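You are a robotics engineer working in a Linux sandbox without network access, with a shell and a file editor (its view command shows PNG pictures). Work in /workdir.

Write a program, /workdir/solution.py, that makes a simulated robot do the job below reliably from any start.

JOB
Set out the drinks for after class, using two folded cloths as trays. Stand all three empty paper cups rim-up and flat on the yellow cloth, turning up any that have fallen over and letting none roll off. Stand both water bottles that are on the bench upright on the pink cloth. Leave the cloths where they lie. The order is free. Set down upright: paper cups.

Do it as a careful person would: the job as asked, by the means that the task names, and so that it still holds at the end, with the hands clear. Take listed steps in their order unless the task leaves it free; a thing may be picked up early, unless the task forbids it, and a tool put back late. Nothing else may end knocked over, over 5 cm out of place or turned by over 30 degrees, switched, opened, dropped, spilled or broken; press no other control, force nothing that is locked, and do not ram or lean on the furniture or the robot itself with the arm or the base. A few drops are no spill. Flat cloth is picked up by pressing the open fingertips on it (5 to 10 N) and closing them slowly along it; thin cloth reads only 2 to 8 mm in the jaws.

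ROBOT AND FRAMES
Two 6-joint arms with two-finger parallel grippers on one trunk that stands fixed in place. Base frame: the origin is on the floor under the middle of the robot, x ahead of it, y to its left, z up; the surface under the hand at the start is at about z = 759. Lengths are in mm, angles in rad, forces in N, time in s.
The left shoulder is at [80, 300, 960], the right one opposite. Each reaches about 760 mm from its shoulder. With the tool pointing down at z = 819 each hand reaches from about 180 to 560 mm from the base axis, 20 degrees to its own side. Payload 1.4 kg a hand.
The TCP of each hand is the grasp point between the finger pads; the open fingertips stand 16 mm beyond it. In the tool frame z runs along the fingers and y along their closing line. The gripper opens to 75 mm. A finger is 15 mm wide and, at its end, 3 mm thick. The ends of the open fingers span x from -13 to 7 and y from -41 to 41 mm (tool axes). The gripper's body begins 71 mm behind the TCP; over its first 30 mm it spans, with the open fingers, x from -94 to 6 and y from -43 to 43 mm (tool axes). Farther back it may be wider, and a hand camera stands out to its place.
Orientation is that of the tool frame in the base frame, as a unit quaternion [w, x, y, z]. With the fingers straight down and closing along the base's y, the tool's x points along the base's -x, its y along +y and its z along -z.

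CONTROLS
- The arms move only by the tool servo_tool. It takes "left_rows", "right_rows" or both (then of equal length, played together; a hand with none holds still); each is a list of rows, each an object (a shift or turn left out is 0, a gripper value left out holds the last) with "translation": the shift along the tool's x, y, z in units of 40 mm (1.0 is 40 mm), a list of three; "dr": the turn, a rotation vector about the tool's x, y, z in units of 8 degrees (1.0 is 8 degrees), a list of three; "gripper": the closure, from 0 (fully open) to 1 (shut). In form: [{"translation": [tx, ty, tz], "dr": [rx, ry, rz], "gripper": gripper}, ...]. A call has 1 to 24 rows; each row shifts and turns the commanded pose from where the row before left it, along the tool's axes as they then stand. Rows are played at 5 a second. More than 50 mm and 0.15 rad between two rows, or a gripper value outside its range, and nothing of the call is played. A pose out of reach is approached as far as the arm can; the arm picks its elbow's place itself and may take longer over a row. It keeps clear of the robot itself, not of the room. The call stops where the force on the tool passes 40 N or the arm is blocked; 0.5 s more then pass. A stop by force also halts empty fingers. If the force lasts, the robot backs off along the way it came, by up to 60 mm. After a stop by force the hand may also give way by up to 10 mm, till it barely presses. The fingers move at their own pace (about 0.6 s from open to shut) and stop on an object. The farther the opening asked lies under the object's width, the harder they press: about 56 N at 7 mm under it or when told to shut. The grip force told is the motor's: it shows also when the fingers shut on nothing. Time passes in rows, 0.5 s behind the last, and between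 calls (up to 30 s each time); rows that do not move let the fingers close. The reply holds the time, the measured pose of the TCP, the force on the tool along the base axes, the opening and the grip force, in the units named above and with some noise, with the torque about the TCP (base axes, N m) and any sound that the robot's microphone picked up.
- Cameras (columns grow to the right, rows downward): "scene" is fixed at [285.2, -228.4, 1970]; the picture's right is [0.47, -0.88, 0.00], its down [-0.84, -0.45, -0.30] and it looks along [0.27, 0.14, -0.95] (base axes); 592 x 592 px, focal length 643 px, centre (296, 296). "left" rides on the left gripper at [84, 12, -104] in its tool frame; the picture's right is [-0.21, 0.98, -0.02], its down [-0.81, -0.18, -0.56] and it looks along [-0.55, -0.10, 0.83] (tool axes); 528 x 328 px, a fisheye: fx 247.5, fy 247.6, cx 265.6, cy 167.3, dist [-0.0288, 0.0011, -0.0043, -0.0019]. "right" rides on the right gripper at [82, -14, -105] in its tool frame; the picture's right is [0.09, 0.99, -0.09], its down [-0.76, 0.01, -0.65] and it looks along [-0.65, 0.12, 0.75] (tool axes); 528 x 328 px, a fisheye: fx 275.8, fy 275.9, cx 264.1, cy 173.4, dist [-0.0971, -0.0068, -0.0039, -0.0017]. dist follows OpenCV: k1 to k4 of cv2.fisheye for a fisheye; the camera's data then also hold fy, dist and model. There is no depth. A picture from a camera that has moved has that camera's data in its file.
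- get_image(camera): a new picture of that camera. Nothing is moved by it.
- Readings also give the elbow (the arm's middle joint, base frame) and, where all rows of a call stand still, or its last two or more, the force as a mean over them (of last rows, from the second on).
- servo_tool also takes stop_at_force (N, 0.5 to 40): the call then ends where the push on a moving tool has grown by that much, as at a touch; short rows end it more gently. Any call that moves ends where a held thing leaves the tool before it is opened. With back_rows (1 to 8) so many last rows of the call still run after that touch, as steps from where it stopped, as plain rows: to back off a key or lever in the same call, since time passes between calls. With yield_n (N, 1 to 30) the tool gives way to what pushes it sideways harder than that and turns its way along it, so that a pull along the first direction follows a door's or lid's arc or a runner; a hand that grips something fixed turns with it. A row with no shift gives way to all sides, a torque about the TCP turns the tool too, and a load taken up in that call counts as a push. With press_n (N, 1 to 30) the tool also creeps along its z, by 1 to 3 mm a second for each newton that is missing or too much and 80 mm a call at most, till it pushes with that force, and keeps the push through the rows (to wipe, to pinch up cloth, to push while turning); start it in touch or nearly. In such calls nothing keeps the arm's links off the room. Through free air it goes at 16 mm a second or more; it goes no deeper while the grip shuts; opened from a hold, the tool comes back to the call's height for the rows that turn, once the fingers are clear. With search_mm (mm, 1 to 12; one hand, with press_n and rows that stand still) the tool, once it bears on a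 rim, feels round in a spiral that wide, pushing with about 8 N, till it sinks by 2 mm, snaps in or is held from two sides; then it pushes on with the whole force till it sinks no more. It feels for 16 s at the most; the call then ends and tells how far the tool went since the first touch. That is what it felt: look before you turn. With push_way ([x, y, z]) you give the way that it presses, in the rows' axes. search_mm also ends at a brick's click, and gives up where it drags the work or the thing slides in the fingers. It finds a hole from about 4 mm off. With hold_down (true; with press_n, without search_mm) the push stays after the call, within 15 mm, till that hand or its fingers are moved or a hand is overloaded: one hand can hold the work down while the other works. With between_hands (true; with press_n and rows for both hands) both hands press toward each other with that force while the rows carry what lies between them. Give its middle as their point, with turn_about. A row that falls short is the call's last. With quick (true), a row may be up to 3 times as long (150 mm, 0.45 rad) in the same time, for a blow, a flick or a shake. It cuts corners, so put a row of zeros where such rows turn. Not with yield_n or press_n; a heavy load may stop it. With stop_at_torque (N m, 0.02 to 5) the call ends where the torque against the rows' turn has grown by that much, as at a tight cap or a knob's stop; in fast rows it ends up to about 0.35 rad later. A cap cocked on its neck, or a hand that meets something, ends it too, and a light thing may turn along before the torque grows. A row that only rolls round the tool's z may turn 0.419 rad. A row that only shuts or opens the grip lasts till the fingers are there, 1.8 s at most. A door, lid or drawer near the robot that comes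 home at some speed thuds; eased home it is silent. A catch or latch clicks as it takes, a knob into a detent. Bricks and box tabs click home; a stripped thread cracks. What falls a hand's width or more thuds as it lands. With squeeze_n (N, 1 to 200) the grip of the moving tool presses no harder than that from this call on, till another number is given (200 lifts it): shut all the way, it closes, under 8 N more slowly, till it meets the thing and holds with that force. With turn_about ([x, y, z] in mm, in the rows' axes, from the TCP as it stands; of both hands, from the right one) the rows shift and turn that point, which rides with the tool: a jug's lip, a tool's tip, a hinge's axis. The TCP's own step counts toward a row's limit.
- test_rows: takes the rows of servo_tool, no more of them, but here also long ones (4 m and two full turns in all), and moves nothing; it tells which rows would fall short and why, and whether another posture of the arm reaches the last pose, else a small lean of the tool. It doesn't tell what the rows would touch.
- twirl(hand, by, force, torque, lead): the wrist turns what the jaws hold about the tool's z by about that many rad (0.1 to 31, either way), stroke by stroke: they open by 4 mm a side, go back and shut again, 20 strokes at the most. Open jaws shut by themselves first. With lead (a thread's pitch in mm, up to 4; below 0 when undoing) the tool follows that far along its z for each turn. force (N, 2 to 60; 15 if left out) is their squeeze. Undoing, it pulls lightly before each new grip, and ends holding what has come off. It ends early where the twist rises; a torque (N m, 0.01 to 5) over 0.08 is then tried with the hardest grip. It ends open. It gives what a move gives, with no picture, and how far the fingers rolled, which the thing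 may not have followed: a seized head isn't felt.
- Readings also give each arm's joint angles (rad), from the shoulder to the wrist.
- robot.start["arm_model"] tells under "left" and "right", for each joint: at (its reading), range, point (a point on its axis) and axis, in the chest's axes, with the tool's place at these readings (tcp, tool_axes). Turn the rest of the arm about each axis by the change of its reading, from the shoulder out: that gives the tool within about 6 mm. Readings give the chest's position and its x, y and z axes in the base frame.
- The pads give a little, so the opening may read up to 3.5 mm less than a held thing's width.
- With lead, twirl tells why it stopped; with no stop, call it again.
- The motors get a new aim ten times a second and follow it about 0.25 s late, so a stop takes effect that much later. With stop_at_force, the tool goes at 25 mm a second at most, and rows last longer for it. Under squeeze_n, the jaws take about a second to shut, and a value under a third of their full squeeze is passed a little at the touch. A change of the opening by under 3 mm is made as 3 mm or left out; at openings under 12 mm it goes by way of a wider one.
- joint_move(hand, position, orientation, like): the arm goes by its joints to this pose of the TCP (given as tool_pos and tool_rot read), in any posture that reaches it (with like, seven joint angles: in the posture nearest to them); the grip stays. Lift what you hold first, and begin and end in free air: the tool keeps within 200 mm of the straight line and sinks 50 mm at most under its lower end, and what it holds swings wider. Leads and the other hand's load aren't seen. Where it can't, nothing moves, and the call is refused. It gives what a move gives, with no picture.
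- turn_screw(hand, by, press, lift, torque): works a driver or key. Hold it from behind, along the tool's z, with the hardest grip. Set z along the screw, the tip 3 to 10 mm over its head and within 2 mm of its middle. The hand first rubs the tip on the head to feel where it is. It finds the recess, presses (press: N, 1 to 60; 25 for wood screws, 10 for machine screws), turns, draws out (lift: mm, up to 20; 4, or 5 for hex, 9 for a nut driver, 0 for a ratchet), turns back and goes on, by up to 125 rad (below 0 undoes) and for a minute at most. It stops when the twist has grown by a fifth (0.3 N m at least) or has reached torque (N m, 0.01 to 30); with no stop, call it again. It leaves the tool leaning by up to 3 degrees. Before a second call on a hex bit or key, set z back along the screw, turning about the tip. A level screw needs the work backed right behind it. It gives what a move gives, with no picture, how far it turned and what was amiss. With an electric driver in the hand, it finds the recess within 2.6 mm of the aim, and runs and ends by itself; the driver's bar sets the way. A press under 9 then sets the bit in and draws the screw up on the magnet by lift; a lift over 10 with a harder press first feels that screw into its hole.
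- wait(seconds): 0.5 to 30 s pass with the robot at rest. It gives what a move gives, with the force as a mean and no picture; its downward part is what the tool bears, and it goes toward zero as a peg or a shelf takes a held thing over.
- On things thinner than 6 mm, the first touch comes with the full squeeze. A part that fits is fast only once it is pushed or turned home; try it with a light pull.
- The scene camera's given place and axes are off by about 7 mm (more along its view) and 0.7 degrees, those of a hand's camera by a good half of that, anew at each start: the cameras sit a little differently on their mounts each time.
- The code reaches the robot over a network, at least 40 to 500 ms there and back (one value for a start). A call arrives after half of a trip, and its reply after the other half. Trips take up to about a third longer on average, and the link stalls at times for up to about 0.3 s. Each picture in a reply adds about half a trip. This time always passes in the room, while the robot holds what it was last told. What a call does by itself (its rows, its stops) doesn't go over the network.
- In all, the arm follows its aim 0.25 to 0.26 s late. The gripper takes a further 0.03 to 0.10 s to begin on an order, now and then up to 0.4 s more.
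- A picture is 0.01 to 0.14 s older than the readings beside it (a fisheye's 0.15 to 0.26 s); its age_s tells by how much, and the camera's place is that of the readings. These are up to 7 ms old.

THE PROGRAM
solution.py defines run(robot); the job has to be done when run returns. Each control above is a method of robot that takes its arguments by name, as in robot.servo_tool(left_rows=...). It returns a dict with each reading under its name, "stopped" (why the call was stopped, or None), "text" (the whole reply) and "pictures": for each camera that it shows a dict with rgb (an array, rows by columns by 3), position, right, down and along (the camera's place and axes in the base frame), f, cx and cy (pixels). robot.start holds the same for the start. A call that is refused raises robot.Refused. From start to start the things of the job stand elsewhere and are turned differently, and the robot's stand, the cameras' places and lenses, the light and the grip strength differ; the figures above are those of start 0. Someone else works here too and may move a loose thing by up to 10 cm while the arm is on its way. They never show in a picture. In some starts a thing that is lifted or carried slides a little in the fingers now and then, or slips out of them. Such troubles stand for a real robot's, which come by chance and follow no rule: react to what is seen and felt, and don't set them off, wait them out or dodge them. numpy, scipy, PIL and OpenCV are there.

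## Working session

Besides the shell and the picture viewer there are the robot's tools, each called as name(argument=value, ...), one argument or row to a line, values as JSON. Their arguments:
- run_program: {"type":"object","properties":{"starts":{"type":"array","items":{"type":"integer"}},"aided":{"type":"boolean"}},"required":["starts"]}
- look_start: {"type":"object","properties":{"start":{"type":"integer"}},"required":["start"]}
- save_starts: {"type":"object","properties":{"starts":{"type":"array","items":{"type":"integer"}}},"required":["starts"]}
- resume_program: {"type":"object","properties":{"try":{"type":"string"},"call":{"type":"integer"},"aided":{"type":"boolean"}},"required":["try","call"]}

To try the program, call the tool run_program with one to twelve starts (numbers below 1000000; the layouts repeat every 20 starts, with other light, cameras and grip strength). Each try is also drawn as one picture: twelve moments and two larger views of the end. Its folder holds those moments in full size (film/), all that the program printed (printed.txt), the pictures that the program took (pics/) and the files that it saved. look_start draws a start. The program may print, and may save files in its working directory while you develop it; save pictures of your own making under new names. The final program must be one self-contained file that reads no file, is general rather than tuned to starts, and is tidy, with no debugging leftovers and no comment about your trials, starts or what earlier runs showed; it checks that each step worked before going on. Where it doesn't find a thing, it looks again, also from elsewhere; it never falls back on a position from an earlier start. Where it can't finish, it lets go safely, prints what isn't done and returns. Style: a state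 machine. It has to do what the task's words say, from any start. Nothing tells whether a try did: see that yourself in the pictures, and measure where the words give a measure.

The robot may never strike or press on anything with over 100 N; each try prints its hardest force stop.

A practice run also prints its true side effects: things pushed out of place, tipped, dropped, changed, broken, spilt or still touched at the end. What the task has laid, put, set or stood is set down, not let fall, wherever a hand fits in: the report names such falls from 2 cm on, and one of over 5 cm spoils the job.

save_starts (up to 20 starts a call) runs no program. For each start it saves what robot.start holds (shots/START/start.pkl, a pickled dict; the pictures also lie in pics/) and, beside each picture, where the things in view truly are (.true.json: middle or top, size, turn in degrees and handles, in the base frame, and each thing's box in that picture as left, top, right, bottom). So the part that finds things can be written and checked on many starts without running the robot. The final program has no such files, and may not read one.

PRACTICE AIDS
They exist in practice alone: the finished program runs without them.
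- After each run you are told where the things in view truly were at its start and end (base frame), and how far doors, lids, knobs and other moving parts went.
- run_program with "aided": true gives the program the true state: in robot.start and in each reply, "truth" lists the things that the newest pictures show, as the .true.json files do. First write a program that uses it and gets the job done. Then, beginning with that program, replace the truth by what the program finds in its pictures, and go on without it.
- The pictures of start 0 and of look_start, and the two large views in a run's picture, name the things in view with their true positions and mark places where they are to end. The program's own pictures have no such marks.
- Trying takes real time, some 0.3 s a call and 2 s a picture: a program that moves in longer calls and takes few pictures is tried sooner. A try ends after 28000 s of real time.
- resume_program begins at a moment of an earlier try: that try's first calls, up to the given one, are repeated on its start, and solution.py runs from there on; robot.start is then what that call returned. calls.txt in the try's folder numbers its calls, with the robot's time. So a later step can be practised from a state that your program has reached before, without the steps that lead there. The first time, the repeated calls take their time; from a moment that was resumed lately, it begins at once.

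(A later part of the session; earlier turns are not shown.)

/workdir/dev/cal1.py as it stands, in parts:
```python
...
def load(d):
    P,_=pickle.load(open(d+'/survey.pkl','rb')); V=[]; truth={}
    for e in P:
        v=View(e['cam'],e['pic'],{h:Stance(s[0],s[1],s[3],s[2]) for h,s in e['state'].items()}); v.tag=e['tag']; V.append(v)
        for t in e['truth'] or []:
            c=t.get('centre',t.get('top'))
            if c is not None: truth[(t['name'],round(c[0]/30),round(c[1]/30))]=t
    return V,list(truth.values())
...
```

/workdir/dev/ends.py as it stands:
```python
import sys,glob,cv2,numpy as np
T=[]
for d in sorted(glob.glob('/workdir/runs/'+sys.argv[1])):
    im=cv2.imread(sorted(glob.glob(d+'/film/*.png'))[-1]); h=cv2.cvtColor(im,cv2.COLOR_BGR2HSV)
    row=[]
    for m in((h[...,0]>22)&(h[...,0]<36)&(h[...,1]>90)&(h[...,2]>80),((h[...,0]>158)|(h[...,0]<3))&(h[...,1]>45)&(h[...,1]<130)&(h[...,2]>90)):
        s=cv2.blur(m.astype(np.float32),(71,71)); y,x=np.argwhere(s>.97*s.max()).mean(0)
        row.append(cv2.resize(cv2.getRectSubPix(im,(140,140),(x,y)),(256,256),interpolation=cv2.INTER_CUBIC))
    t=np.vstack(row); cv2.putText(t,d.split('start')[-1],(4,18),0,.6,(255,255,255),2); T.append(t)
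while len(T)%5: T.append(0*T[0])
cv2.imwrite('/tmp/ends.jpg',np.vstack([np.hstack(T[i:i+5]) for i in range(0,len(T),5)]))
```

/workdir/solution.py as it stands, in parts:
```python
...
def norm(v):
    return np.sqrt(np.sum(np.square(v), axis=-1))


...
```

run_program(
  starts=[30002,31003,32005,33008,34009,35012,36016,37018,38015,39004],
)

```text
start 30002: the program ran to its end; ended at 628 s after 432 calls; force stops 0; side effects: none; picture: runs/027_start30002/film.png
truly, at the start (base frame, mm): paper cup middle [675.0, 181.0, 793.0], turned 8.0 degrees; folded cleaning cloth middle [438.0, 408.0, 765.0]; paper cup middle [614.0, -279.0, 793.0], turned 48.0 degrees; paper cup middle [602.0, -5.0, 813.0], turned -2.0 degrees; water bottle middle [562.0, 224.0, 862.0], turned 84.0 degrees; folded cleaning cloth middle [444.0, 2.0, 765.0]; water bottle middle [504.0, -176.0, 862.0], turned 46.0 degrees; chalk block middle [479.0, -420.0, 786.0], turned 5.0 degrees; lid middle [504.0, -176.0, 966.0], turned 46.0 degrees; lid middle [562.0, 224.0, 966.0], turned 84.0 degrees; cream box front latch middle [755.0, -149.0, 908.0], turned to 30.0 degrees (shut 0.0, open 100.0); grey lid handle middle [761.0, -483.0, 773.0], slid to -0.0 (shut 0.0, open 12.0); box lid middle [761.0, -483.0, 767.0], turned -40.0 degrees; silver collar handle middle [801.0, 167.0, 779.0], turned to -0.0 degrees (shut 0.0, open 42.0); spring collar middle [799.0, 188.0, 773.0], turned 132.0 degrees; sponge middle [579.0, -696.0, 772.0]
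truly, at the end (base frame, mm): paper cup middle [508.0, 395.0, 829.0], turned 53.0 degrees; folded cleaning cloth middle [438.0, 408.0, 764.0]; paper cup middle [403.0, 378.0, 828.0], turned -159.0 degrees; paper cup middle [442.0, 476.0, 828.0], turned 35.0 degrees; water bottle middle [407.0, 18.0, 876.0], turned 53.0 degrees; folded cleaning cloth middle [444.0, 2.0, 764.0]; water bottle middle [490.0, -20.0, 871.0], turned 62.0 degrees; chalk block middle [479.0, -420.0, 786.0], turned 5.0 degrees; lid middle [410.0, 14.0, 980.0], turned 53.0 degrees; lid middle [495.0, -23.0, 974.0], turned 62.0 degrees
truly, parts that move: cream box front latch turns from 0 (shut) to 100 (open) degrees: 30 at the start, 30 to 30 on the way, 30 at the end; grey lid handle slides from 0 (shut) to 12 (open) mm: -0 at the start, -0 to -0 on the way, -0 at the end; silver collar handle turns from 0 (shut) to 42 (open) degrees: -0 at the start, -0 to -0 on the way, -0 at the end; silver collar handle turns from 0 (shut) to 42 (open) degrees: -0 at the start, -0 to -0 on the way, -0 at the end; silver collar handle turns from 0 (shut) to 42 (open) degrees: -0 at the start, -0 to -0 on the way, -0 at the end; silver collar handle turns from 0 (shut) to 42 (open) degrees: -0 at the start, -0 to -0 on the way, -0 at the end; silver collar handle turns from 0 (shut) to 42 (open) degrees: 0 at the start, 0 to 0 on the way, 0 at the end
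Done: 3 of 3 cups stand on the yellow cloth.
Done: 2 of 2 bottles stand on the pink cloth.

start 31003: the program ran to its end; ended at 845 s after 467 calls; force stops 0; side effects: none; picture: runs/027_start31003/film.png
truly, at the start (base frame, mm): 
truly, at the end (base frame, mm): 
truly, parts that move: silver collar handle turns from 0 (shut) to 42 (open) degrees: -0 at the start, -0 to -0 on the way, -0 at the end; silver collar handle turns from 0 (shut) to 42 (open) degrees: -0 at the start, -0 to -0 on the way, -0 at the end; silver collar handle turns from 0 (shut) to 42 (open) degrees: -0 at the start, -0 to -0 on the way, -0 at the end; silver collar handle turns from 0 (shut) to 42 (open) degrees: 0 at the start, 0 to 0 on the way, 0 at the end; cream box front latch turns from 0 (shut) to 100 (open) degrees: 30 at the start, 30 to 30 on the way, 30 at the end; silver collar handle turns from 0 (shut) to 42 (open) degrees: -0 at the start, -0 to -0 on the way, -0 at the end
Done: 3 of 3 cups stand on the yellow cloth.
Done: 2 of 2 bottles stand on the pink cloth.

start 32005: the program ran to its end; ended at 617 s after 430 calls; force stops 0; side effects: none; picture: runs/027_start32005/film.png
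truly, at the start (base frame, mm): paper cup middle [696.0, -5.0, 790.0], turned -9.0 degrees; folded cleaning cloth middle [335.0, -134.0, 763.0]; paper cup middle [454.0, -131.0, 806.0], turned -129.0 degrees; paper cup middle [639.0, -152.0, 806.0], turned -147.0 degrees; water bottle middle [588.0, 17.0, 860.0], turned -73.0 degrees; folded cleaning cloth middle [407.0, 342.0, 763.0]; water bottle middle [501.0, -204.0, 860.0], turned -126.0 degrees; lid middle [501.0, -204.0, 963.0], turned -126.0 degrees; chalk block middle [548.0, -444.0, 796.0], turned -9.0 degrees; lid middle [588.0, 17.0, 963.0], turned -73.0 degrees; cream box front latch middle [803.0, -257.0, 905.0], turned to 30.0 degrees (shut 0.0, open 100.0); sponge middle [537.0, -685.0, 769.0]; silver collar handle middle [781.0, 144.0, 776.0], turned to -0.0 degrees (shut 0.0, open 42.0); spring collar middle [778.0, 165.0, 770.0], turned 137.0 degrees
truly, at the end (base frame, mm): paper cup middle [307.0, -77.0, 820.0], turned -75.0 degrees; folded cleaning cloth middle [335.0, -133.0, 761.0]; paper cup middle [275.0, -173.0, 820.0], turned -87.0 degrees; paper cup middle [377.0, -152.0, 820.0], turned -113.0 degrees; water bottle middle [451.0, 362.0, 872.0], turned -38.0 degrees; folded cleaning cloth middle [408.0, 342.0, 761.0]; water bottle middle [362.0, 324.0, 868.0], turned -58.0 degrees; lid middle [358.0, 325.0, 971.0], turned -58.0 degrees; lid middle [449.0, 363.0, 975.0], turned -38.0 degrees; chalk block middle [548.0, -444.0, 796.0], turned -9.0 degrees
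truly, parts that move: cream box front latch turns from 0 (shut) to 100 (open) degrees: 30 at the start, 30 to 30 on the way, 30 at the end; silver collar handle turns from 0 (shut) to 42 (open) degrees: -0 at the start, -0 to -0 on the way, -0 at the end; silver collar handle turns from 0 (shut) to 42 (open) degrees: -0 at the start, -0 to -0 on the way, -0 at the end; silver collar handle turns from 0 (shut) to 42 (open) degrees: -0 at the start, -0 to -0 on the way, -0 at the end; silver collar handle turns from 0 (shut) to 42 (open) degrees: -0 at the start, -0 to -0 on the way, -0 at the end; silver collar handle turns from 0 (shut) to 42 (open) degrees: 0 at the start, 0 to 0 on the way, 0 at the end; grey lid handle slides from 0 (shut) to 12 (open) mm: -0 at the start, -0 to -0 on the way, -0 at the end; silver collar handle turns from 0 (shut) to 42 (open) degrees: -0 at the start, -0 to -0 on the way, -0 at the end
Done: 3 of 3 cups stand on the yellow cloth.
Done: 2 of 2 bottles stand on the pink cloth.

start 33008: the program ran to its end; ended at 884 s after 502 calls; force stops 0; side effects: none; picture: runs/027_start33008/film.png
truly, at the start (base frame, mm): paper cup middle [625.0, 137.0, 794.0], turned -115.0 degrees; folded cleaning cloth middle [396.0, -7.0, 768.0]; paper cup middle [776.0, -117.0, 794.0], turned -30.0 degrees; paper cup middle [742.0, -32.0, 818.0], turned 66.0 degrees; water bottle middle [726.0, 112.0, 865.0], turned -4.0 degrees; folded cleaning cloth middle [527.0, 341.0, 768.0]; water bottle middle [729.0, -231.0, 865.0], turned 100.0 degrees; chalk block middle [610.0, -365.0, 801.0], turned -10.0 degrees; lid middle [729.0, -231.0, 968.0], turned 100.0 degrees; lid middle [726.0, 112.0, 968.0], turned -4.0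 degrees
truly, at the end (base frame, mm): paper cup middle [339.0, 30.0, 834.0], turned 13.0 degrees; folded cleaning cloth middle [397.0, -7.0, 766.0]; paper cup middle [434.0, 56.0, 832.0], turned -17.0 degrees; paper cup middle [367.0, -66.0, 833.0], turned 130.0 degrees; water bottle middle [533.0, 307.0, 878.0], turned 17.0 degrees; folded cleaning cloth middle [527.0, 341.0, 767.0]; water bottle middle [520.0, 390.0, 873.0], turned -173.0 degrees; lid middle [520.0, 397.0, 976.0], turned -173.0 degrees; lid middle [527.0, 311.0, 981.0], turned 17.0 degrees; chalk block middle [610.0, -365.0, 801.0], turned -10.0 degrees
truly, parts that move: silver collar handle turns from 0 (shut) to 42 (open) degrees: -0 at the start, -0 to -0 on the way, -0 at the end; cream box front latch turns from 0 (shut) to 100 (open) degrees: 30 at the start, 30 to 30 on the way, 30 at the end; silver collar handle turns from 0 (shut) to 42 (open) degrees: -0 at the start, -0 to -0 on the way, -0 at the end; silver collar handle turns from 0 (shut) to 42 (open) degrees: -0 at the start, -0 to -0 on the way, -0 at the end; grey lid handle slides from 0 (shut) to 12 (open) mm: -0 at the start, -0 to -0 on the way, -0 at the end; silver collar handle turns from 0 (shut) to 42 (open) degrees: -0 at the start, -0 to -0 on the way, -0 at the end; silver collar handle turns from 0 (shut) to 42 (open) degrees: 0 at the start, 0 to 0 on the way, 0 at the end
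Done: 3 of 3 cups stand on the yellow cloth.
Done: 2 of 2 bottles stand on the pink cloth.

start 34009: the program ran to its end; ended at 552 s after 383 calls; force stops 0; side effects: none; picture: runs/027_start34009/film.png
truly, at the start (base frame, mm): paper cup middle [566.0, 345.0, 791.0], turned 55.0 degrees; folded cleaning cloth middle [345.0, 411.0, 763.0]; paper cup middle [743.0, -114.0, 792.0], turned -168.0 degrees; paper cup middle [672.0, 120.0, 810.0], turned -128.0 degrees; water bottle middle [651.0, 309.0, 860.0], turned 16.0 degrees; folded cleaning cloth middle [392.0, 94.0, 763.0]; water bottle middle [670.0, -20.0, 860.0], turned -7.0 degrees; chalk block middle [591.0, -309.0, 796.0], turned -42.0 degrees; sponge middle [674.0, -506.0, 770.0]; lid middle [670.0, -20.0, 963.0], turned -7.0 degrees; plate post middle [591.0, 810.0, 838.0], turned -132.0 degrees
truly, at the end (base frame, mm): paper cup middle [299.0, 396.0, 826.0], turned -31.0 degrees; folded cleaning cloth middle [345.0, 411.0, 762.0]; paper cup middle [405.0, 378.0, 825.0], turned -5.0 degrees; paper cup middle [371.0, 477.0, 825.0], turned -119.0 degrees; water bottle middle [397.0, 134.0, 872.0], turned -10.0 degrees; folded cleaning cloth middle [392.0, 93.0, 762.0]; water bottle middle [388.0, 45.0, 868.0], turned 30.0 degrees; lid middle [399.0, 132.0, 975.0], turned -10.0 degrees; chalk block middle [591.0, -309.0, 796.0], turned -42.0 degrees; lid middle [387.0, 41.0, 971.0], turned 30.0 degrees
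truly, parts that move: silver collar handle turns from 0 (shut) to 42 (open) degrees: -0 at the start, -0 to -0 on the way, -0 at the end; silver collar handle turns from 0 (shut) to 42 (open) degrees: -0 at the start, -0 to -0 on the way, -0 at the end; silver collar handle turns from 0 (shut) to 42 (open) degrees: -0 at the start, -0 to -0 on the way, -0 at the end; silver collar handle turns from 0 (shut) to 42 (open) degrees: 0 at the start, 0 to 0 on the way, 0 at the end; cream box front latch turns from 0 (shut) to 100 (open) degrees: 30 at the start, 30 to 30 on the way, 30 at the end; silver collar handle turns from 0 (shut) to 42 (open) degrees: -0 at the start, -0 to -0 on the way, -0 at the end; grey lid handle slides from 0 (shut) to 12 (open) mm: -0 at the start, -0 to -0 on the way, -0 at the end; silver collar handle turns from 0 (shut) to 42 (open) degrees: -0 at the start, -0 to -0 on the way, -0 at the end
Done: 3 of 3 cups stand on the yellow cloth.
Done: 2 of 2 bottles stand on the pink cloth.

start 35012: the program ran to its end; ended at 732 s after 468 calls; force stops 0; side effects: none; picture: runs/027_start35012/film.png
truly, at the start (base frame, mm): 
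truly, at the end (base frame, mm): 
truly, parts that move: cream box front latch turns from 0 (shut) to 100 (open) degrees: 30 at the start, 30 to 30 on the way, 30 at the end; silver collar handle turns from 0 (shut) to 42 (open) degrees: -0 at the start, -0 to -0 on the way, -0 at the end; silver collar handle turns from 0 (shut) to 42 (open) degrees: -0 at the start, -0 to -0 on the way, -0 at the end; silver collar handle turns from 0 (shut) to 42 (open) degrees: -0 at the start, -0 to -0 on the way, -0 at the end; silver collar handle turns from 0 (shut) to 42 (open) degrees: 0 at the start, 0 to 0 on the way, 0 at the end
Done: 3 of 3 cups stand on the yellow cloth.
Done: 2 of 2 bottles stand on the pink cloth.

start 36016: the program ran to its end; ended at 708 s after 390 calls; force stops 0; side effects: none; picture: runs/027_start36016/film.png
truly, at the start (base frame, mm): paper cup middle [550.0, 122.0, 802.0], turned -13.0 degrees; folded cleaning cloth middle [409.0, -89.0, 772.0]; paper cup middle [697.0, -377.0, 802.0], turned -108.0 degrees; paper cup middle [623.0, -37.0, 817.0], turned -52.0 degrees; water bottle middle [639.0, 140.0, 869.0], turned -11.0 degrees; folded cleaning cloth middle [402.0, 215.0, 772.0]; water bottle middle [617.0, -283.0, 869.0], turned 121.0 degrees; lid middle [617.0, -283.0, 973.0], turned 121.0 degrees; chalk block middle [588.0, -494.0, 783.0], turned 16.0 degrees; lid middle [639.0, 140.0, 973.0], turned -11.0 degrees
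truly, at the end (base frame, mm): paper cup middle [350.0, -54.0, 832.0], turned -65.0 degrees; folded cleaning cloth middle [410.0, -88.0, 771.0]; paper cup middle [452.0, -31.0, 830.0], turned 17.0 degrees; paper cup middle [424.0, -132.0, 831.0], turned -64.0 degrees; water bottle middle [433.0, 254.0, 881.0], turned -1.0 degrees; folded cleaning cloth middle [402.0, 215.0, 771.0]; water bottle middle [373.0, 173.0, 878.0], turned -139.0 degrees; lid middle [434.0, 257.0, 984.0], turned -1.0 degrees; lid middle [369.0, 175.0, 981.0], turned -139.0 degrees; chalk block middle [588.0, -494.0, 783.0], turned 16.0 degrees
truly, parts that move: silver collar handle turns from 0 (shut) to 42 (open) degrees: -0 at the start, -0 to -0 on the way, -0 at the end; silver collar handle turns from 0 (shut) to 42 (open) degrees: -0 at the start, -0 to -0 on the way, -0 at the end; silver collar handle turns from 0 (shut) to 42 (open) degrees: -0 at the start, -0 to -0 on the way, -0 at the end; silver collar handle turns from 0 (shut) to 42 (open) degrees: -0 at the start, -0 to -0 on the way, -0 at the end; cream box front latch turns from 0 (shut) to 100 (open) degrees: 30 at the start, 30 to 30 on the way, 30 at the end; silver collar handle turns from 0 (shut) to 42 (open) degrees: 0 at the start, 0 to 0 on the way, 0 at the end; grey lid handle slides from 0 (shut) to 12 (open) mm: -0 at the start, -0 to -0 on the way, -0 at the end; silver collar handle turns from 0 (shut) to 42 (open) degrees: -0 at the start, -0 to -0 on the way, -0 at the end
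Done: 3 of 3 cups stand on the yellow cloth.
Done: 2 of 2 bottles stand on the pink cloth.

start 37018: the program ran to its end; ended at 605 s after 437 calls; force stops 0; side effects: none; picture: runs/027_start37018/film.png
truly, at the start (base frame, mm): paper cup middle [817.0, 92.0, 799.0], turned -71.0 degrees; folded cleaning cloth middle [562.0, 232.0, 771.0]; paper cup middle [453.0, -370.0, 799.0], turned -46.0 degrees; paper cup middle [613.0, -186.0, 821.0], turned 67.0 degrees; water bottle middle [731.0, 53.0, 868.0], turned -109.0 degrees; folded cleaning cloth middle [378.0, -39.0, 771.0]; water bottle middle [553.0, -256.0, 868.0], turned -34.0 degrees; chalk block middle [340.0, -355.0, 804.0], turned -22.0 degrees; storage box middle [656.0, -432.0, 840.0], turned 72.0 degrees; cream box front latch middle [704.0, -283.0, 913.0], turned to 30.0 degrees (shut 0.0, open 100.0); grey lid handle middle [382.0, -628.0, 778.0], slid to -0.0 (shut 0.0, open 12.0); box lid middle [382.0, -628.0, 772.0], turned -80.0 degrees; cream box rear latch middle [606.0, -589.0, 903.0], turned to 80.0 degrees (shut 0.0, open 100.0); silver collar handle middle [754.0, -196.0, 773.0], turned to -0.0 degrees (shut 0.0, open 42.0); spring collar middle [747.0, -175.0, 770.0], turned 143.0 degrees; lid middle [731.0, 53.0, 971.0], turned -109.0 degrees
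truly, at the end (base frame, mm): paper cup middle [612.0, 247.0, 837.0], turned -39.0 degrees; folded cleaning cloth middle [562.0, 232.0, 769.0]; paper cup middle [529.0, 171.0, 836.0], turned 146.0 degrees; paper cup middle [508.0, 272.0, 836.0], turned 129.0 degrees; water bottle middle [337.0, -58.0, 879.0], turned -179.0 degrees; folded cleaning cloth middle [378.0, -39.0, 769.0]; water bottle middle [424.0, -16.0, 876.0], turned 32.0 degrees; chalk block middle [340.0, -355.0, 804.0], turned -22.0 degrees; cream box rear latch middle [606.0, -589.0, 903.0], turned to 80.0 degrees (shut 0.0, open 100.0); lid middle [333.0, -59.0, 983.0], turned -179.0 degrees; grey lid handle middle [382.0, -628.0, 778.0], slid to -0.0 (shut 0.0, open 12.0); box lid middle [382.0, -628.0, 772.0], turned -80.0 degrees; storage box middle [656.0, -432.0, 840.0], turned 72.0 degrees; cream box front latch middle [704.0, -283.0, 913.0], turned to 30.0 degrees (shut 0.0, open 100.0); sponge middle [126.0, -560.0, 777.0]; lid middle [430.0, -15.0, 979.0], turned 32.0 degrees
truly, parts that move: cream box front latch turns from 0 (shut) to 100 (open) degrees: 30 at the start, 30 to 30 on the way, 30 at the end; grey lid handle slides from 0 (shut) to 12 (open) mm: -0 at the start, -0 to -0 on the way, -0 at the end; cream box rear latch turns from 0 (shut) to 100 (open) degrees: 80 at the start, 80 to 80 on the way, 80 at the end; silver collar handle turns from 0 (shut) to 42 (open) degrees: -0 at the start, -0 to -0 on the way, -0 at the end; silver collar handle turns from 0 (shut) to 42 (open) degrees: -0 at the start, -0 to -0 on the way, -0 at the end; silver collar handle turns from 0 (shut) to 42 (open) degrees: -0 at the start, -0 to -0 on the way, -0 at the end; silver collar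 handle turns from 0 (shut) to 42 (open) degrees: -0.1 at the start, -0.1 to -0.1 on the way, -0.1 at the end; silver collar handle turns from 0 (shut) to 42 (open) degrees: 0 at the start, 0 to 0 on the way, 0 at the end
Done: 3 of 3 cups stand on the yellow cloth.
Done: 2 of 2 bottles stand on the pink cloth.

start 38015: the program ran to its end; ended at 582 s after 392 calls; force stops 0; side effects: none; picture: runs/027_start38015/film.png
truly, at the start (base frame, mm): paper cup middle [480.0, 152.0, 795.0], turned 43.0 degrees; folded cleaning cloth middle [339.0, -18.0, 769.0]; paper cup middle [594.0, -196.0, 795.0], turned 75.0 degrees; paper cup middle [638.0, -66.0, 820.0], turned -69.0 degrees; water bottle middle [596.0, 70.0, 866.0], turned -20.0 degrees; folded cleaning cloth middle [323.0, 412.0, 769.0]; water bottle middle [503.0, -165.0, 866.0], turned 137.0 degrees; chalk block middle [520.0, -293.0, 802.0], turned -52.0 degrees; lid middle [503.0, -165.0, 969.0], turned 137.0 degrees; lid middle [596.0, 70.0, 969.0], turned -20.0 degrees; sponge middle [568.0, -586.0, 776.0]; silver collar handle middle [790.0, 244.0, 782.0], turned to -0.0 degrees (shut 0.0, open 42.0); spring collar middle [787.0, 265.0, 777.0], turned 138.0 degrees; grey lid handle middle [777.0, -463.0, 777.0], slid to -0.0 (shut 0.0, open 12.0); box lid middle [777.0, -463.0, 770.0], turned -13.0 degrees
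truly, at the end (base frame, mm): paper cup middle [384.0, 19.0, 834.0], turned 154.0 degrees; folded cleaning cloth middle [340.0, -18.0, 768.0]; paper cup middle [282.0, 24.0, 834.0], turned 85.0 degrees; paper cup middle [329.0, -67.0, 835.0], turned -36.0 degrees; water bottle middle [367.0, 414.0, 878.0], turned 25.0 degrees; folded cleaning cloth middle [323.0, 412.0, 768.0]; water bottle middle [272.0, 409.0, 874.0], turned -88.0 degrees; lid middle [364.0, 414.0, 982.0], turned 25.0 degrees; lid middle [270.0, 405.0, 978.0], turned -88.0 degrees; chalk block middle [520.0, -293.0, 802.0], turned -52.0 degrees; sponge middle [568.0, -586.0, 776.0]
truly, parts that move: silver collar handle turns from 0 (shut) to 42 (open) degrees: -0 at the start, -0 to -0 on the way, -0 at the end; grey lid handle slides from 0 (shut) to 12 (open) mm: -0 at the start, -0 to -0 on the way, -0 at the end; silver collar handle turns from 0 (shut) to 42 (open) degrees: -0 at the start, -0 to -0 on the way, -0 at the end; silver collar handle turns from 0 (shut) to 42 (open) degrees: -0 at the start, -0 to -0 on the way, -0 at the end; silver collar handle turns from 0 (shut) to 42 (open) degrees: 0 at the start, 0 to 0 on the way, 0 at the end; cream box front latch turns from 0 (shut) to 100 (open) degrees: 30 at the start, 30 to 30 on the way, 30 at the end; silver collar handle turns from 0 (shut) to 42 (open) degrees: -0 at the start, -0 to -0 on the way, -0 at the end; silver collar handle turns from 0 (shut) to 42 (open) degrees: -0 at the start, -0 to -0 on the way, -0 at the end
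Done: 3 of 3 cups stand on the yellow cloth.
Done: 2 of 2 bottles stand on the pink cloth.

start 39004: the program ran to its end; ended at 733 s after 504 calls; force stops 0; side effects: none; picture: runs/027_start39004/film.png
truly, at the start (base frame, mm): paper cup middle [532.0, 184.0, 808.0], turned -98.0 degrees; folded cleaning cloth middle [405.0, -23.0, 777.0]; paper cup middle [741.0, -182.0, 807.0], turned -137.0 degrees; paper cup middle [658.0, -15.0, 821.0], turned 168.0 degrees; water bottle middle [633.0, 156.0, 874.0], turned 84.0 degrees; folded cleaning cloth middle [472.0, 404.0, 777.0]; water bottle middle [660.0, -120.0, 874.0], turned -3.0 degrees; chalk block middle [616.0, -280.0, 788.0], turned 44.0 degrees; lid middle [633.0, 156.0, 978.0], turned 84.0 degrees; lid middle [660.0, -120.0, 978.0], turned -3.0 degrees; silver collar handle middle [789.0, 260.0, 790.0], turned to -0.0 degrees (shut 0.0, open 42.0); spring collar middle [784.0, 281.0, 785.0], turned 139.0 degrees; sponge middle [653.0, -646.0, 784.0]
truly, at the end (base frame, mm): paper cup middle [437.0, 38.0, 837.0], turned -30.0 degrees; folded cleaning cloth middle [406.0, -23.0, 776.0]; paper cup middle [422.0, -67.0, 836.0], turned -18.0 degrees; paper cup middle [336.0, -2.0, 837.0], turned -154.0 degrees; water bottle middle [491.0, 364.0, 886.0], turned 114.0 degrees; folded cleaning cloth middle [473.0, 404.0, 776.0]; water bottle middle [451.0, 449.0, 882.0], turned 139.0 degrees; lid middle [449.0, 455.0, 986.0], turned 139.0 degrees; lid middle [490.0, 363.0, 989.0], turned 114.0 degrees; chalk block middle [616.0, -280.0, 788.0], turned 44.0 degrees
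truly, parts that move: silver collar handle turns from 0 (shut) to 42 (open) degrees: -0 at the start, -0 to -0 on the way, -0 at the end; silver collar handle turns from 0 (shut) to 42 (open) degrees: -0 at the start, -0 to -0 on the way, -0 at the end; silver collar handle turns from 0 (shut) to 42 (open) degrees: -0 at the start, -0 to -0 on the way, -0 at the end; silver collar handle turns from 0 (shut) to 42 (open) degrees: 0 at the start, 0 to 0 on the way, 0 at the end; silver collar handle turns from 0 (shut) to 42 (open) degrees: -0 at the start, -0 to -0 on the way, -0 at the end; cream box front latch turns from 0 (shut) to 100 (open) degrees: 30 at the start, 30 to 30 on the way, 30 at the end; grey lid handle slides from 0 (shut) to 12 (open) mm: -0 at the start, -0 to -0 on the way, -0 at the end; silver collar handle turns from 0 (shut) to 42 (open) degrees: -0 at the start, -0 to -0 on the way, -0 at the end
Done: 3 of 3 cups stand on the yellow cloth.
Done: 2 of 2 bottles stand on the pink cloth.
```

```bash
cd /workdir; python3 dev/ends.py '027*'; for d in runs/027*; do echo $d $(ls $d/pics/*.png | wc -l) ; ls $d/pics/*.png | sed 's/.*_//; s/.png//' | cut -c1 | tr -d '\n' | sed 's/slllllllllllrrrrrrrrrrr/ [SURVEY] /g; s/srl/L/g; s/slr/R/g'; echo; done
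```

```text
runs/027_start30002 178
lrs [SURVEY] RRRRRRRRRRRRLLLLLLLLLLLLLLLLLLLLLLLLLLLLLLL [SURVEY] 
runs/027_start31003 183
lrs [SURVEY] LLLLLLLLLLLLLLLLLLRRRRRRRRRRRRR [SURVEY] RRRRRR [SURVEY] 
runs/027_start32005 175
lrs [SURVEY] LLLLLLRRRRRRLLLLLLRRRRRRRRRRRRRRRRRRLLLLLL [SURVEY] 
runs/027_start33008 198
lrs [SURVEY] RRRRRRRRRRRR [SURVEY] LLLLLLLLLLLLRRRRRRLLLLLLLLLLLL [SURVEY] 
runs/027_start34009 157
lrs [SURVEY] LLLLLLLLLLLLRRRRRRRRRRRRLLLLLLLLLLLL [SURVEY] 
runs/027_start35012 193
lrs [SURVEY] LLLLLLLLLLLLRRRRRRLLLLLLRRRRRRLLLLLLRRRRRRRRRRRR [SURVEY] 
runs/027_start36016 160
lrs [SURVEY] LLLLLLRRRRRRRRRRRRRRRRRRRRRRRRRRRRRRR [SURVEY] 
runs/027_start37018 175
lrs [SURVEY] LLLLLLLLLLLLLLLLLLRRRRRRRRRRRRLLLLLLRRRRRR [SURVEY] 
runs/027_start38015 160
lrs [SURVEY] LLLLLLLLLLLLLLLLLLRRRRRRRRRRRRRLLLLLL [SURVEY] 
runs/027_start39004 201
lrs [SURVEY] RRRRRRL [SURVEY] LLLLLLRRRRRRRRRRRRRRRRRRLLLLLLLLLLLL [SURVEY] 
```

View /tmp/ends.jpg

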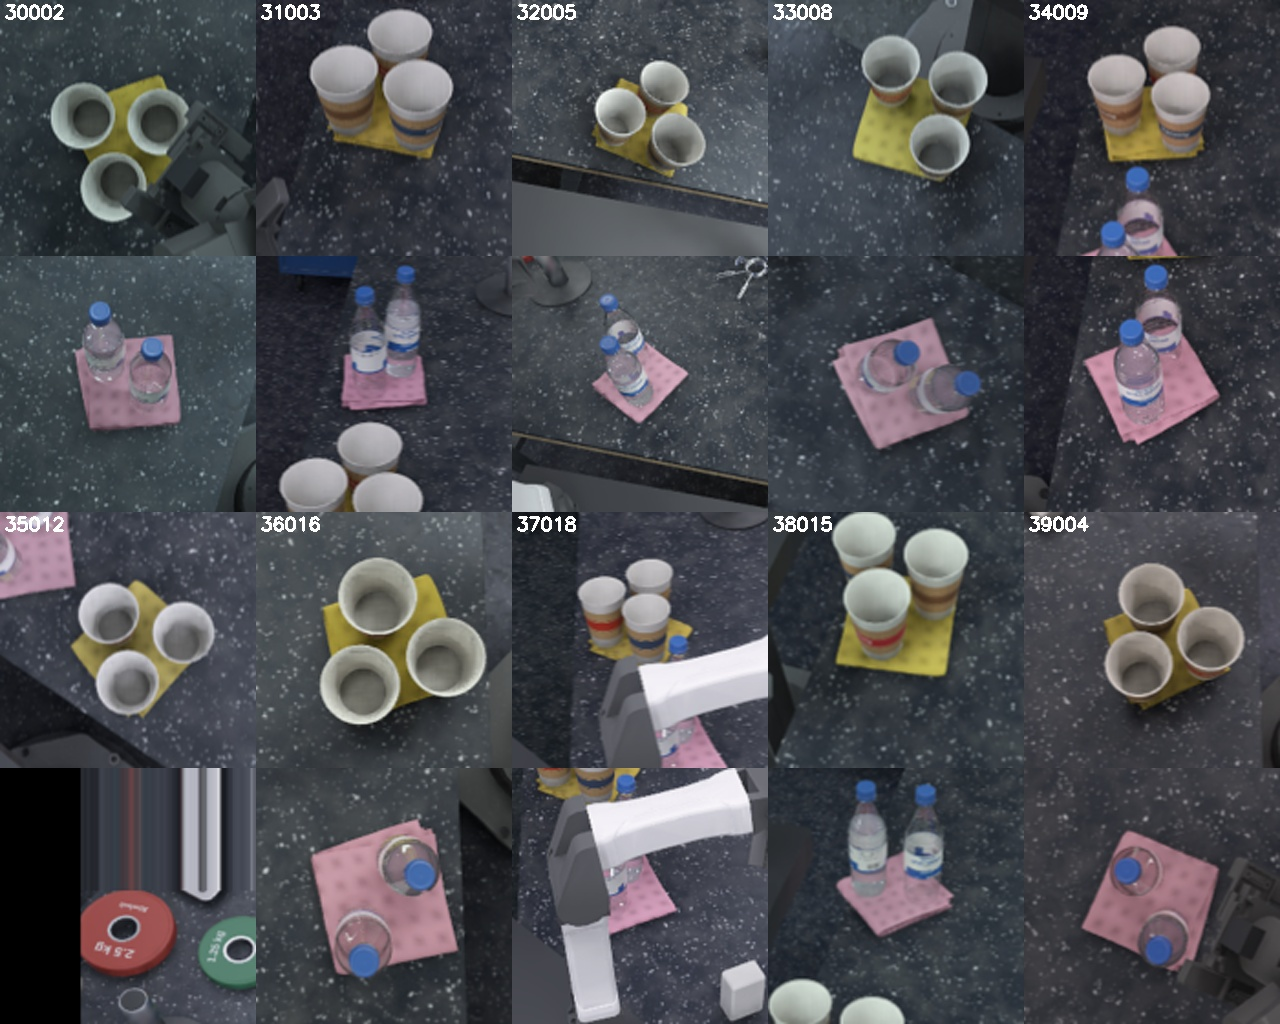

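```bash
cd /workdir && cat > /tmp/m1.py <<'E'
import glob,cv2,numpy as np
def pics(s): return sorted(glob.glob(f'/workdir/runs/027_start{s}/pics/*.png'))
def tile(f,w=430,h=267):
    im=cv2.resize(cv2.imread(f),(w,h)); cv2.putText(im,f.split('start')[1].replace('/pics/',' '),(4,16),0,.5,(0,255,255),1); return im
rows=[]
for s,idx in ((35012,(-22,-20,-16)),(35012,(-11,-9,-5)),(37018,(-11,-5,-4))):
    P=pics(s); rows.append(np.hstack([tile(P[i]) for i in idx]))
cv2.imwrite('/tmp/m1.jpg',np.vstack(rows))
rows=[]
for s,looks in ((31003,(23,27,28,30)),(33008,(5,8,9,11)),(39004,(-1,3,5,6))):
    P=pics(s); rows.append(np.hstack([tile(P[26+3*k] if k>=0 else P[3],480,480) for k in looks]))
cv2.imwrite('/tmp/m2.jpg',np.vstack(rows))
E
python3 /tmp/m1.py
```

```text
(no output)
```

View /tmp/m1.jpg

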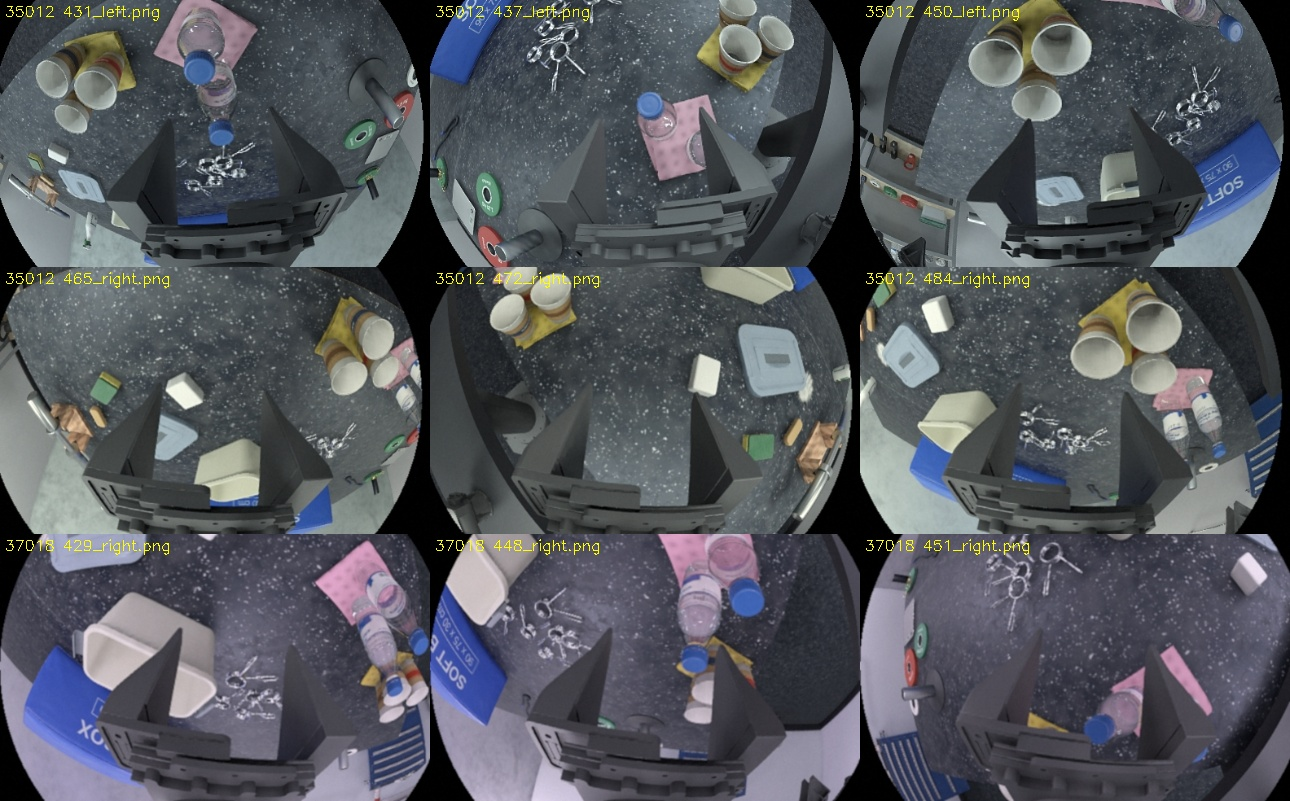

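View /tmp/m2.jpg

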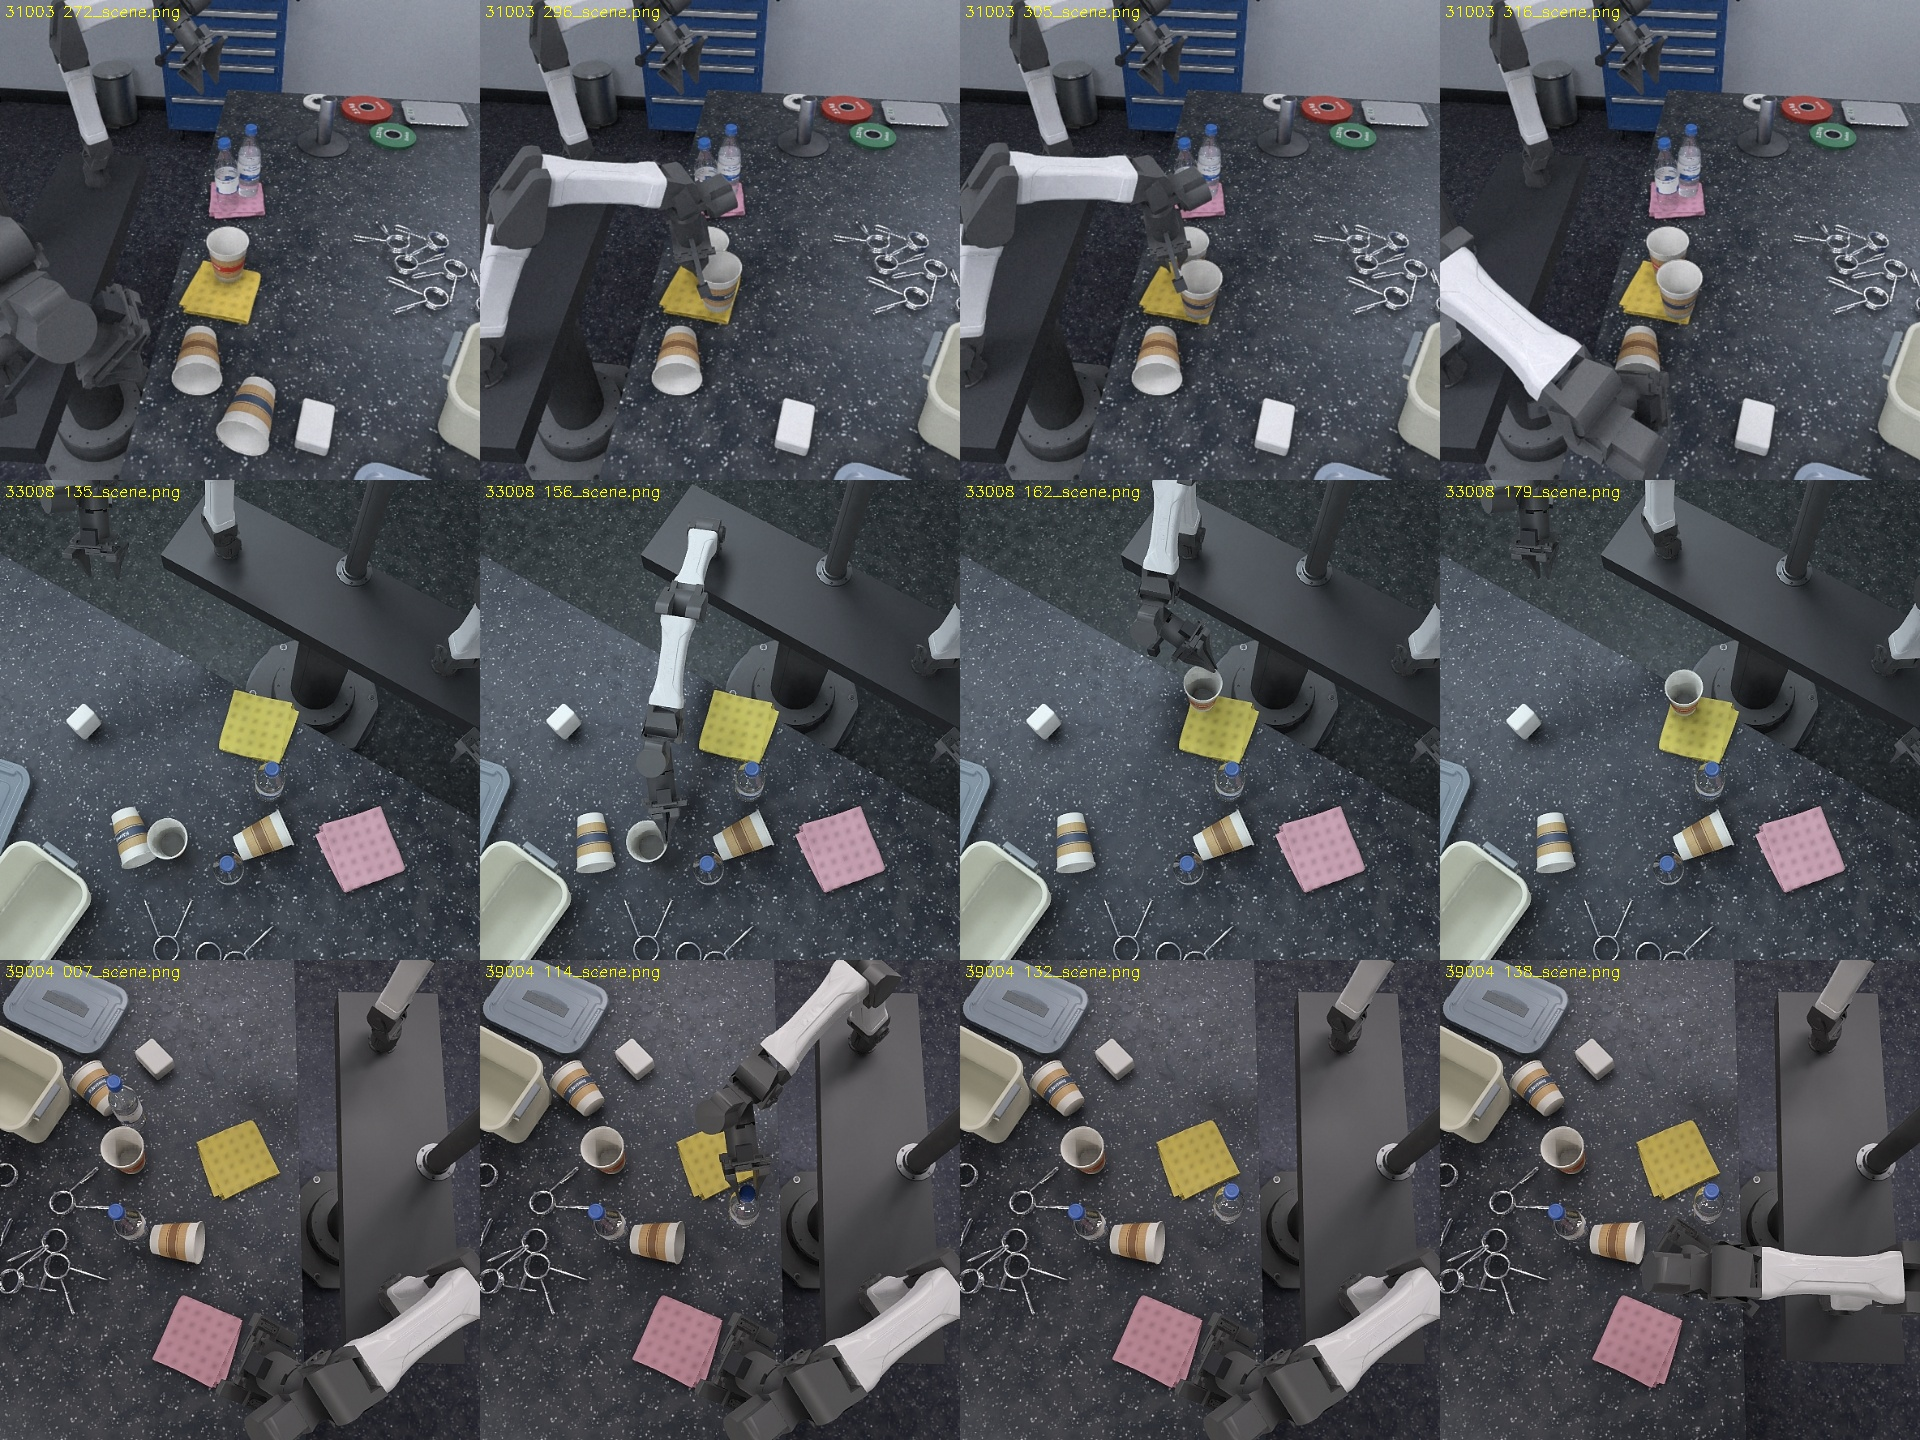

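```bash
cd /workdir && cat > /tmp/m3.py <<'E'
import glob,cv2,json,numpy as np
def tile(f,w=440,h=273):
    im=cv2.resize(cv2.imread(f),(w,h)); cv2.putText(im,f.split('start')[1].replace('/pics/',' '),(4,16),0,.5,(0,255,255),1); return im
rows=[]
for s in (30002,36016,38015):
    P=sorted(glob.glob(f'/workdir/runs/027_start{s}/pics/*.png')); rest={P[14].split('_')[-1]:P[14],P[25].split('_')[-1]:P[25]}
    pos=lambda f: np.array(json.load(open(f[:-4]+'.json'))['position'])
    groups=[[]]
    for f in P[28:-23:3]:
        groups[-1].append(f)
        if np.linalg.norm(pos(f)-pos(rest[f.split('_')[-1]]))<25: groups.append([])
    print(s,[len(g) for g in groups])
    for g in groups:
        if len(g)==7: rows.append(np.hstack([tile(f) for f in g[2:5]]))
cv2.imwrite('/tmp/m3.jpg',np.vstack(rows))
E
python3 /tmp/m3.py; cmp solution.py final_027.py && echo final-in-place; grep -nE "open\(|pickle|truth|DEV|log\(|snap" solution.py | grep -v rot_log | head; head -30 solution.py
```

```text
30002 [6, 6, 6, 6, 6, 6, 7, 0]
36016 [6, 6, 7, 6, 6, 6, 0]
38015 [6, 6, 6, 7, 6, 6, 0]
final-in-place
577:        r, g, b = np.moveaxis(np.log((smooth + 3) / (gain * grey + 3)), 2, 0)
"""Stand three paper cups on the yellow cloth and two bottles on the pink one.

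The hands' cameras survey the bench. Its speckles tie the pictures together,
which calibrates the arms and gives a map on which later pictures are located.
Cups and bottles are fitted as solids of revolution. A planner picks grips,
hands and stops on the way, and a state machine (Job) moves one thing at a
time, looking before and after each step.

Lengths are in mm, angles in rad. Everything is in the base frame.
"""
import contextlib
import copy
import itertools
from collections import namedtuple

import cv2
import numpy as np
from scipy import ndimage
from scipy.optimize import least_squares, lsq_linear
from scipy.sparse.csgraph import dijkstra
from scipy.spatial.transform import Rotation

DEG = np.pi / 180
UP = np.array([0.0, 0.0, 1.0])
HANDS = ("left", "right")
SIDE = {"left": 1.0, "right": -1.0}
OTHER = {"left": "right", "right": "left"}


# ---------------------------------------------------------------- geometry
```

View /tmp/m3.jpg

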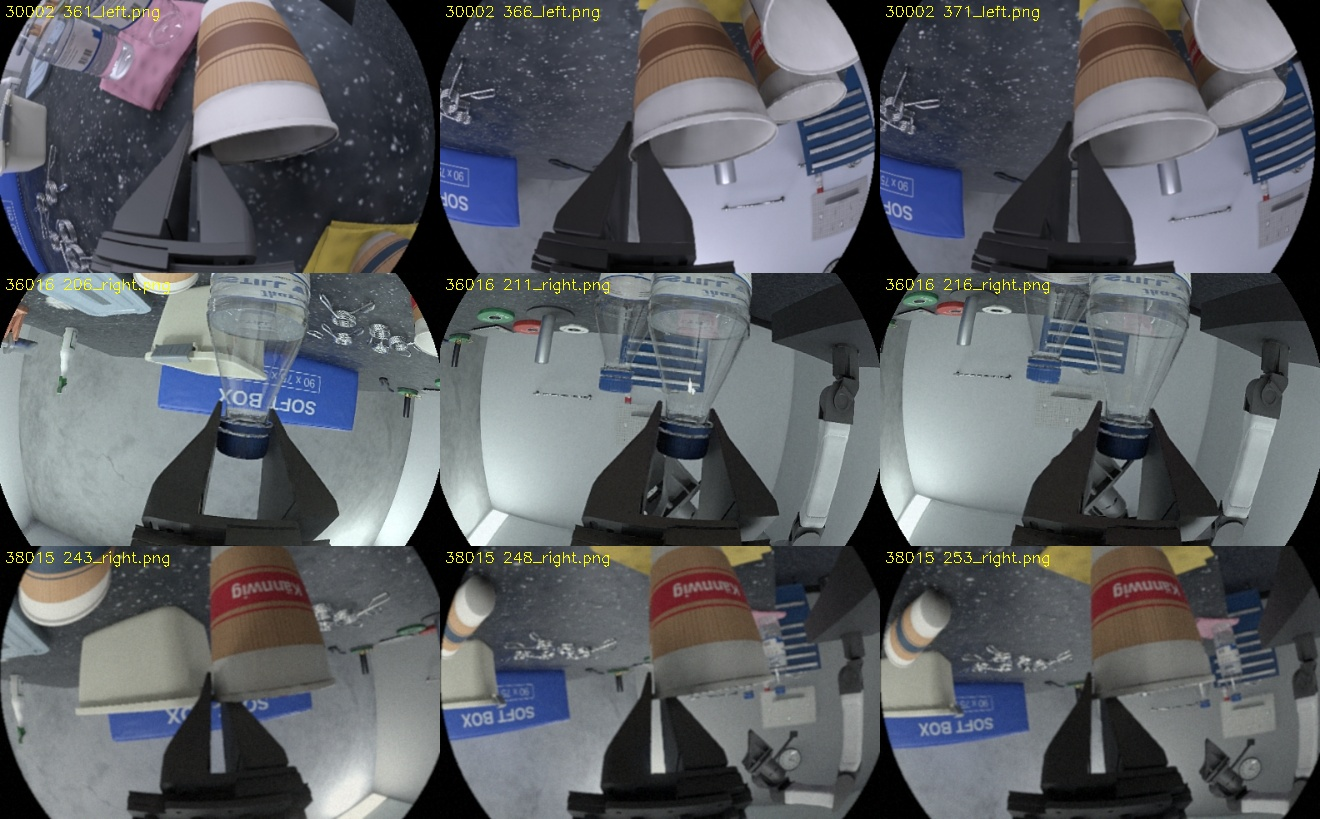

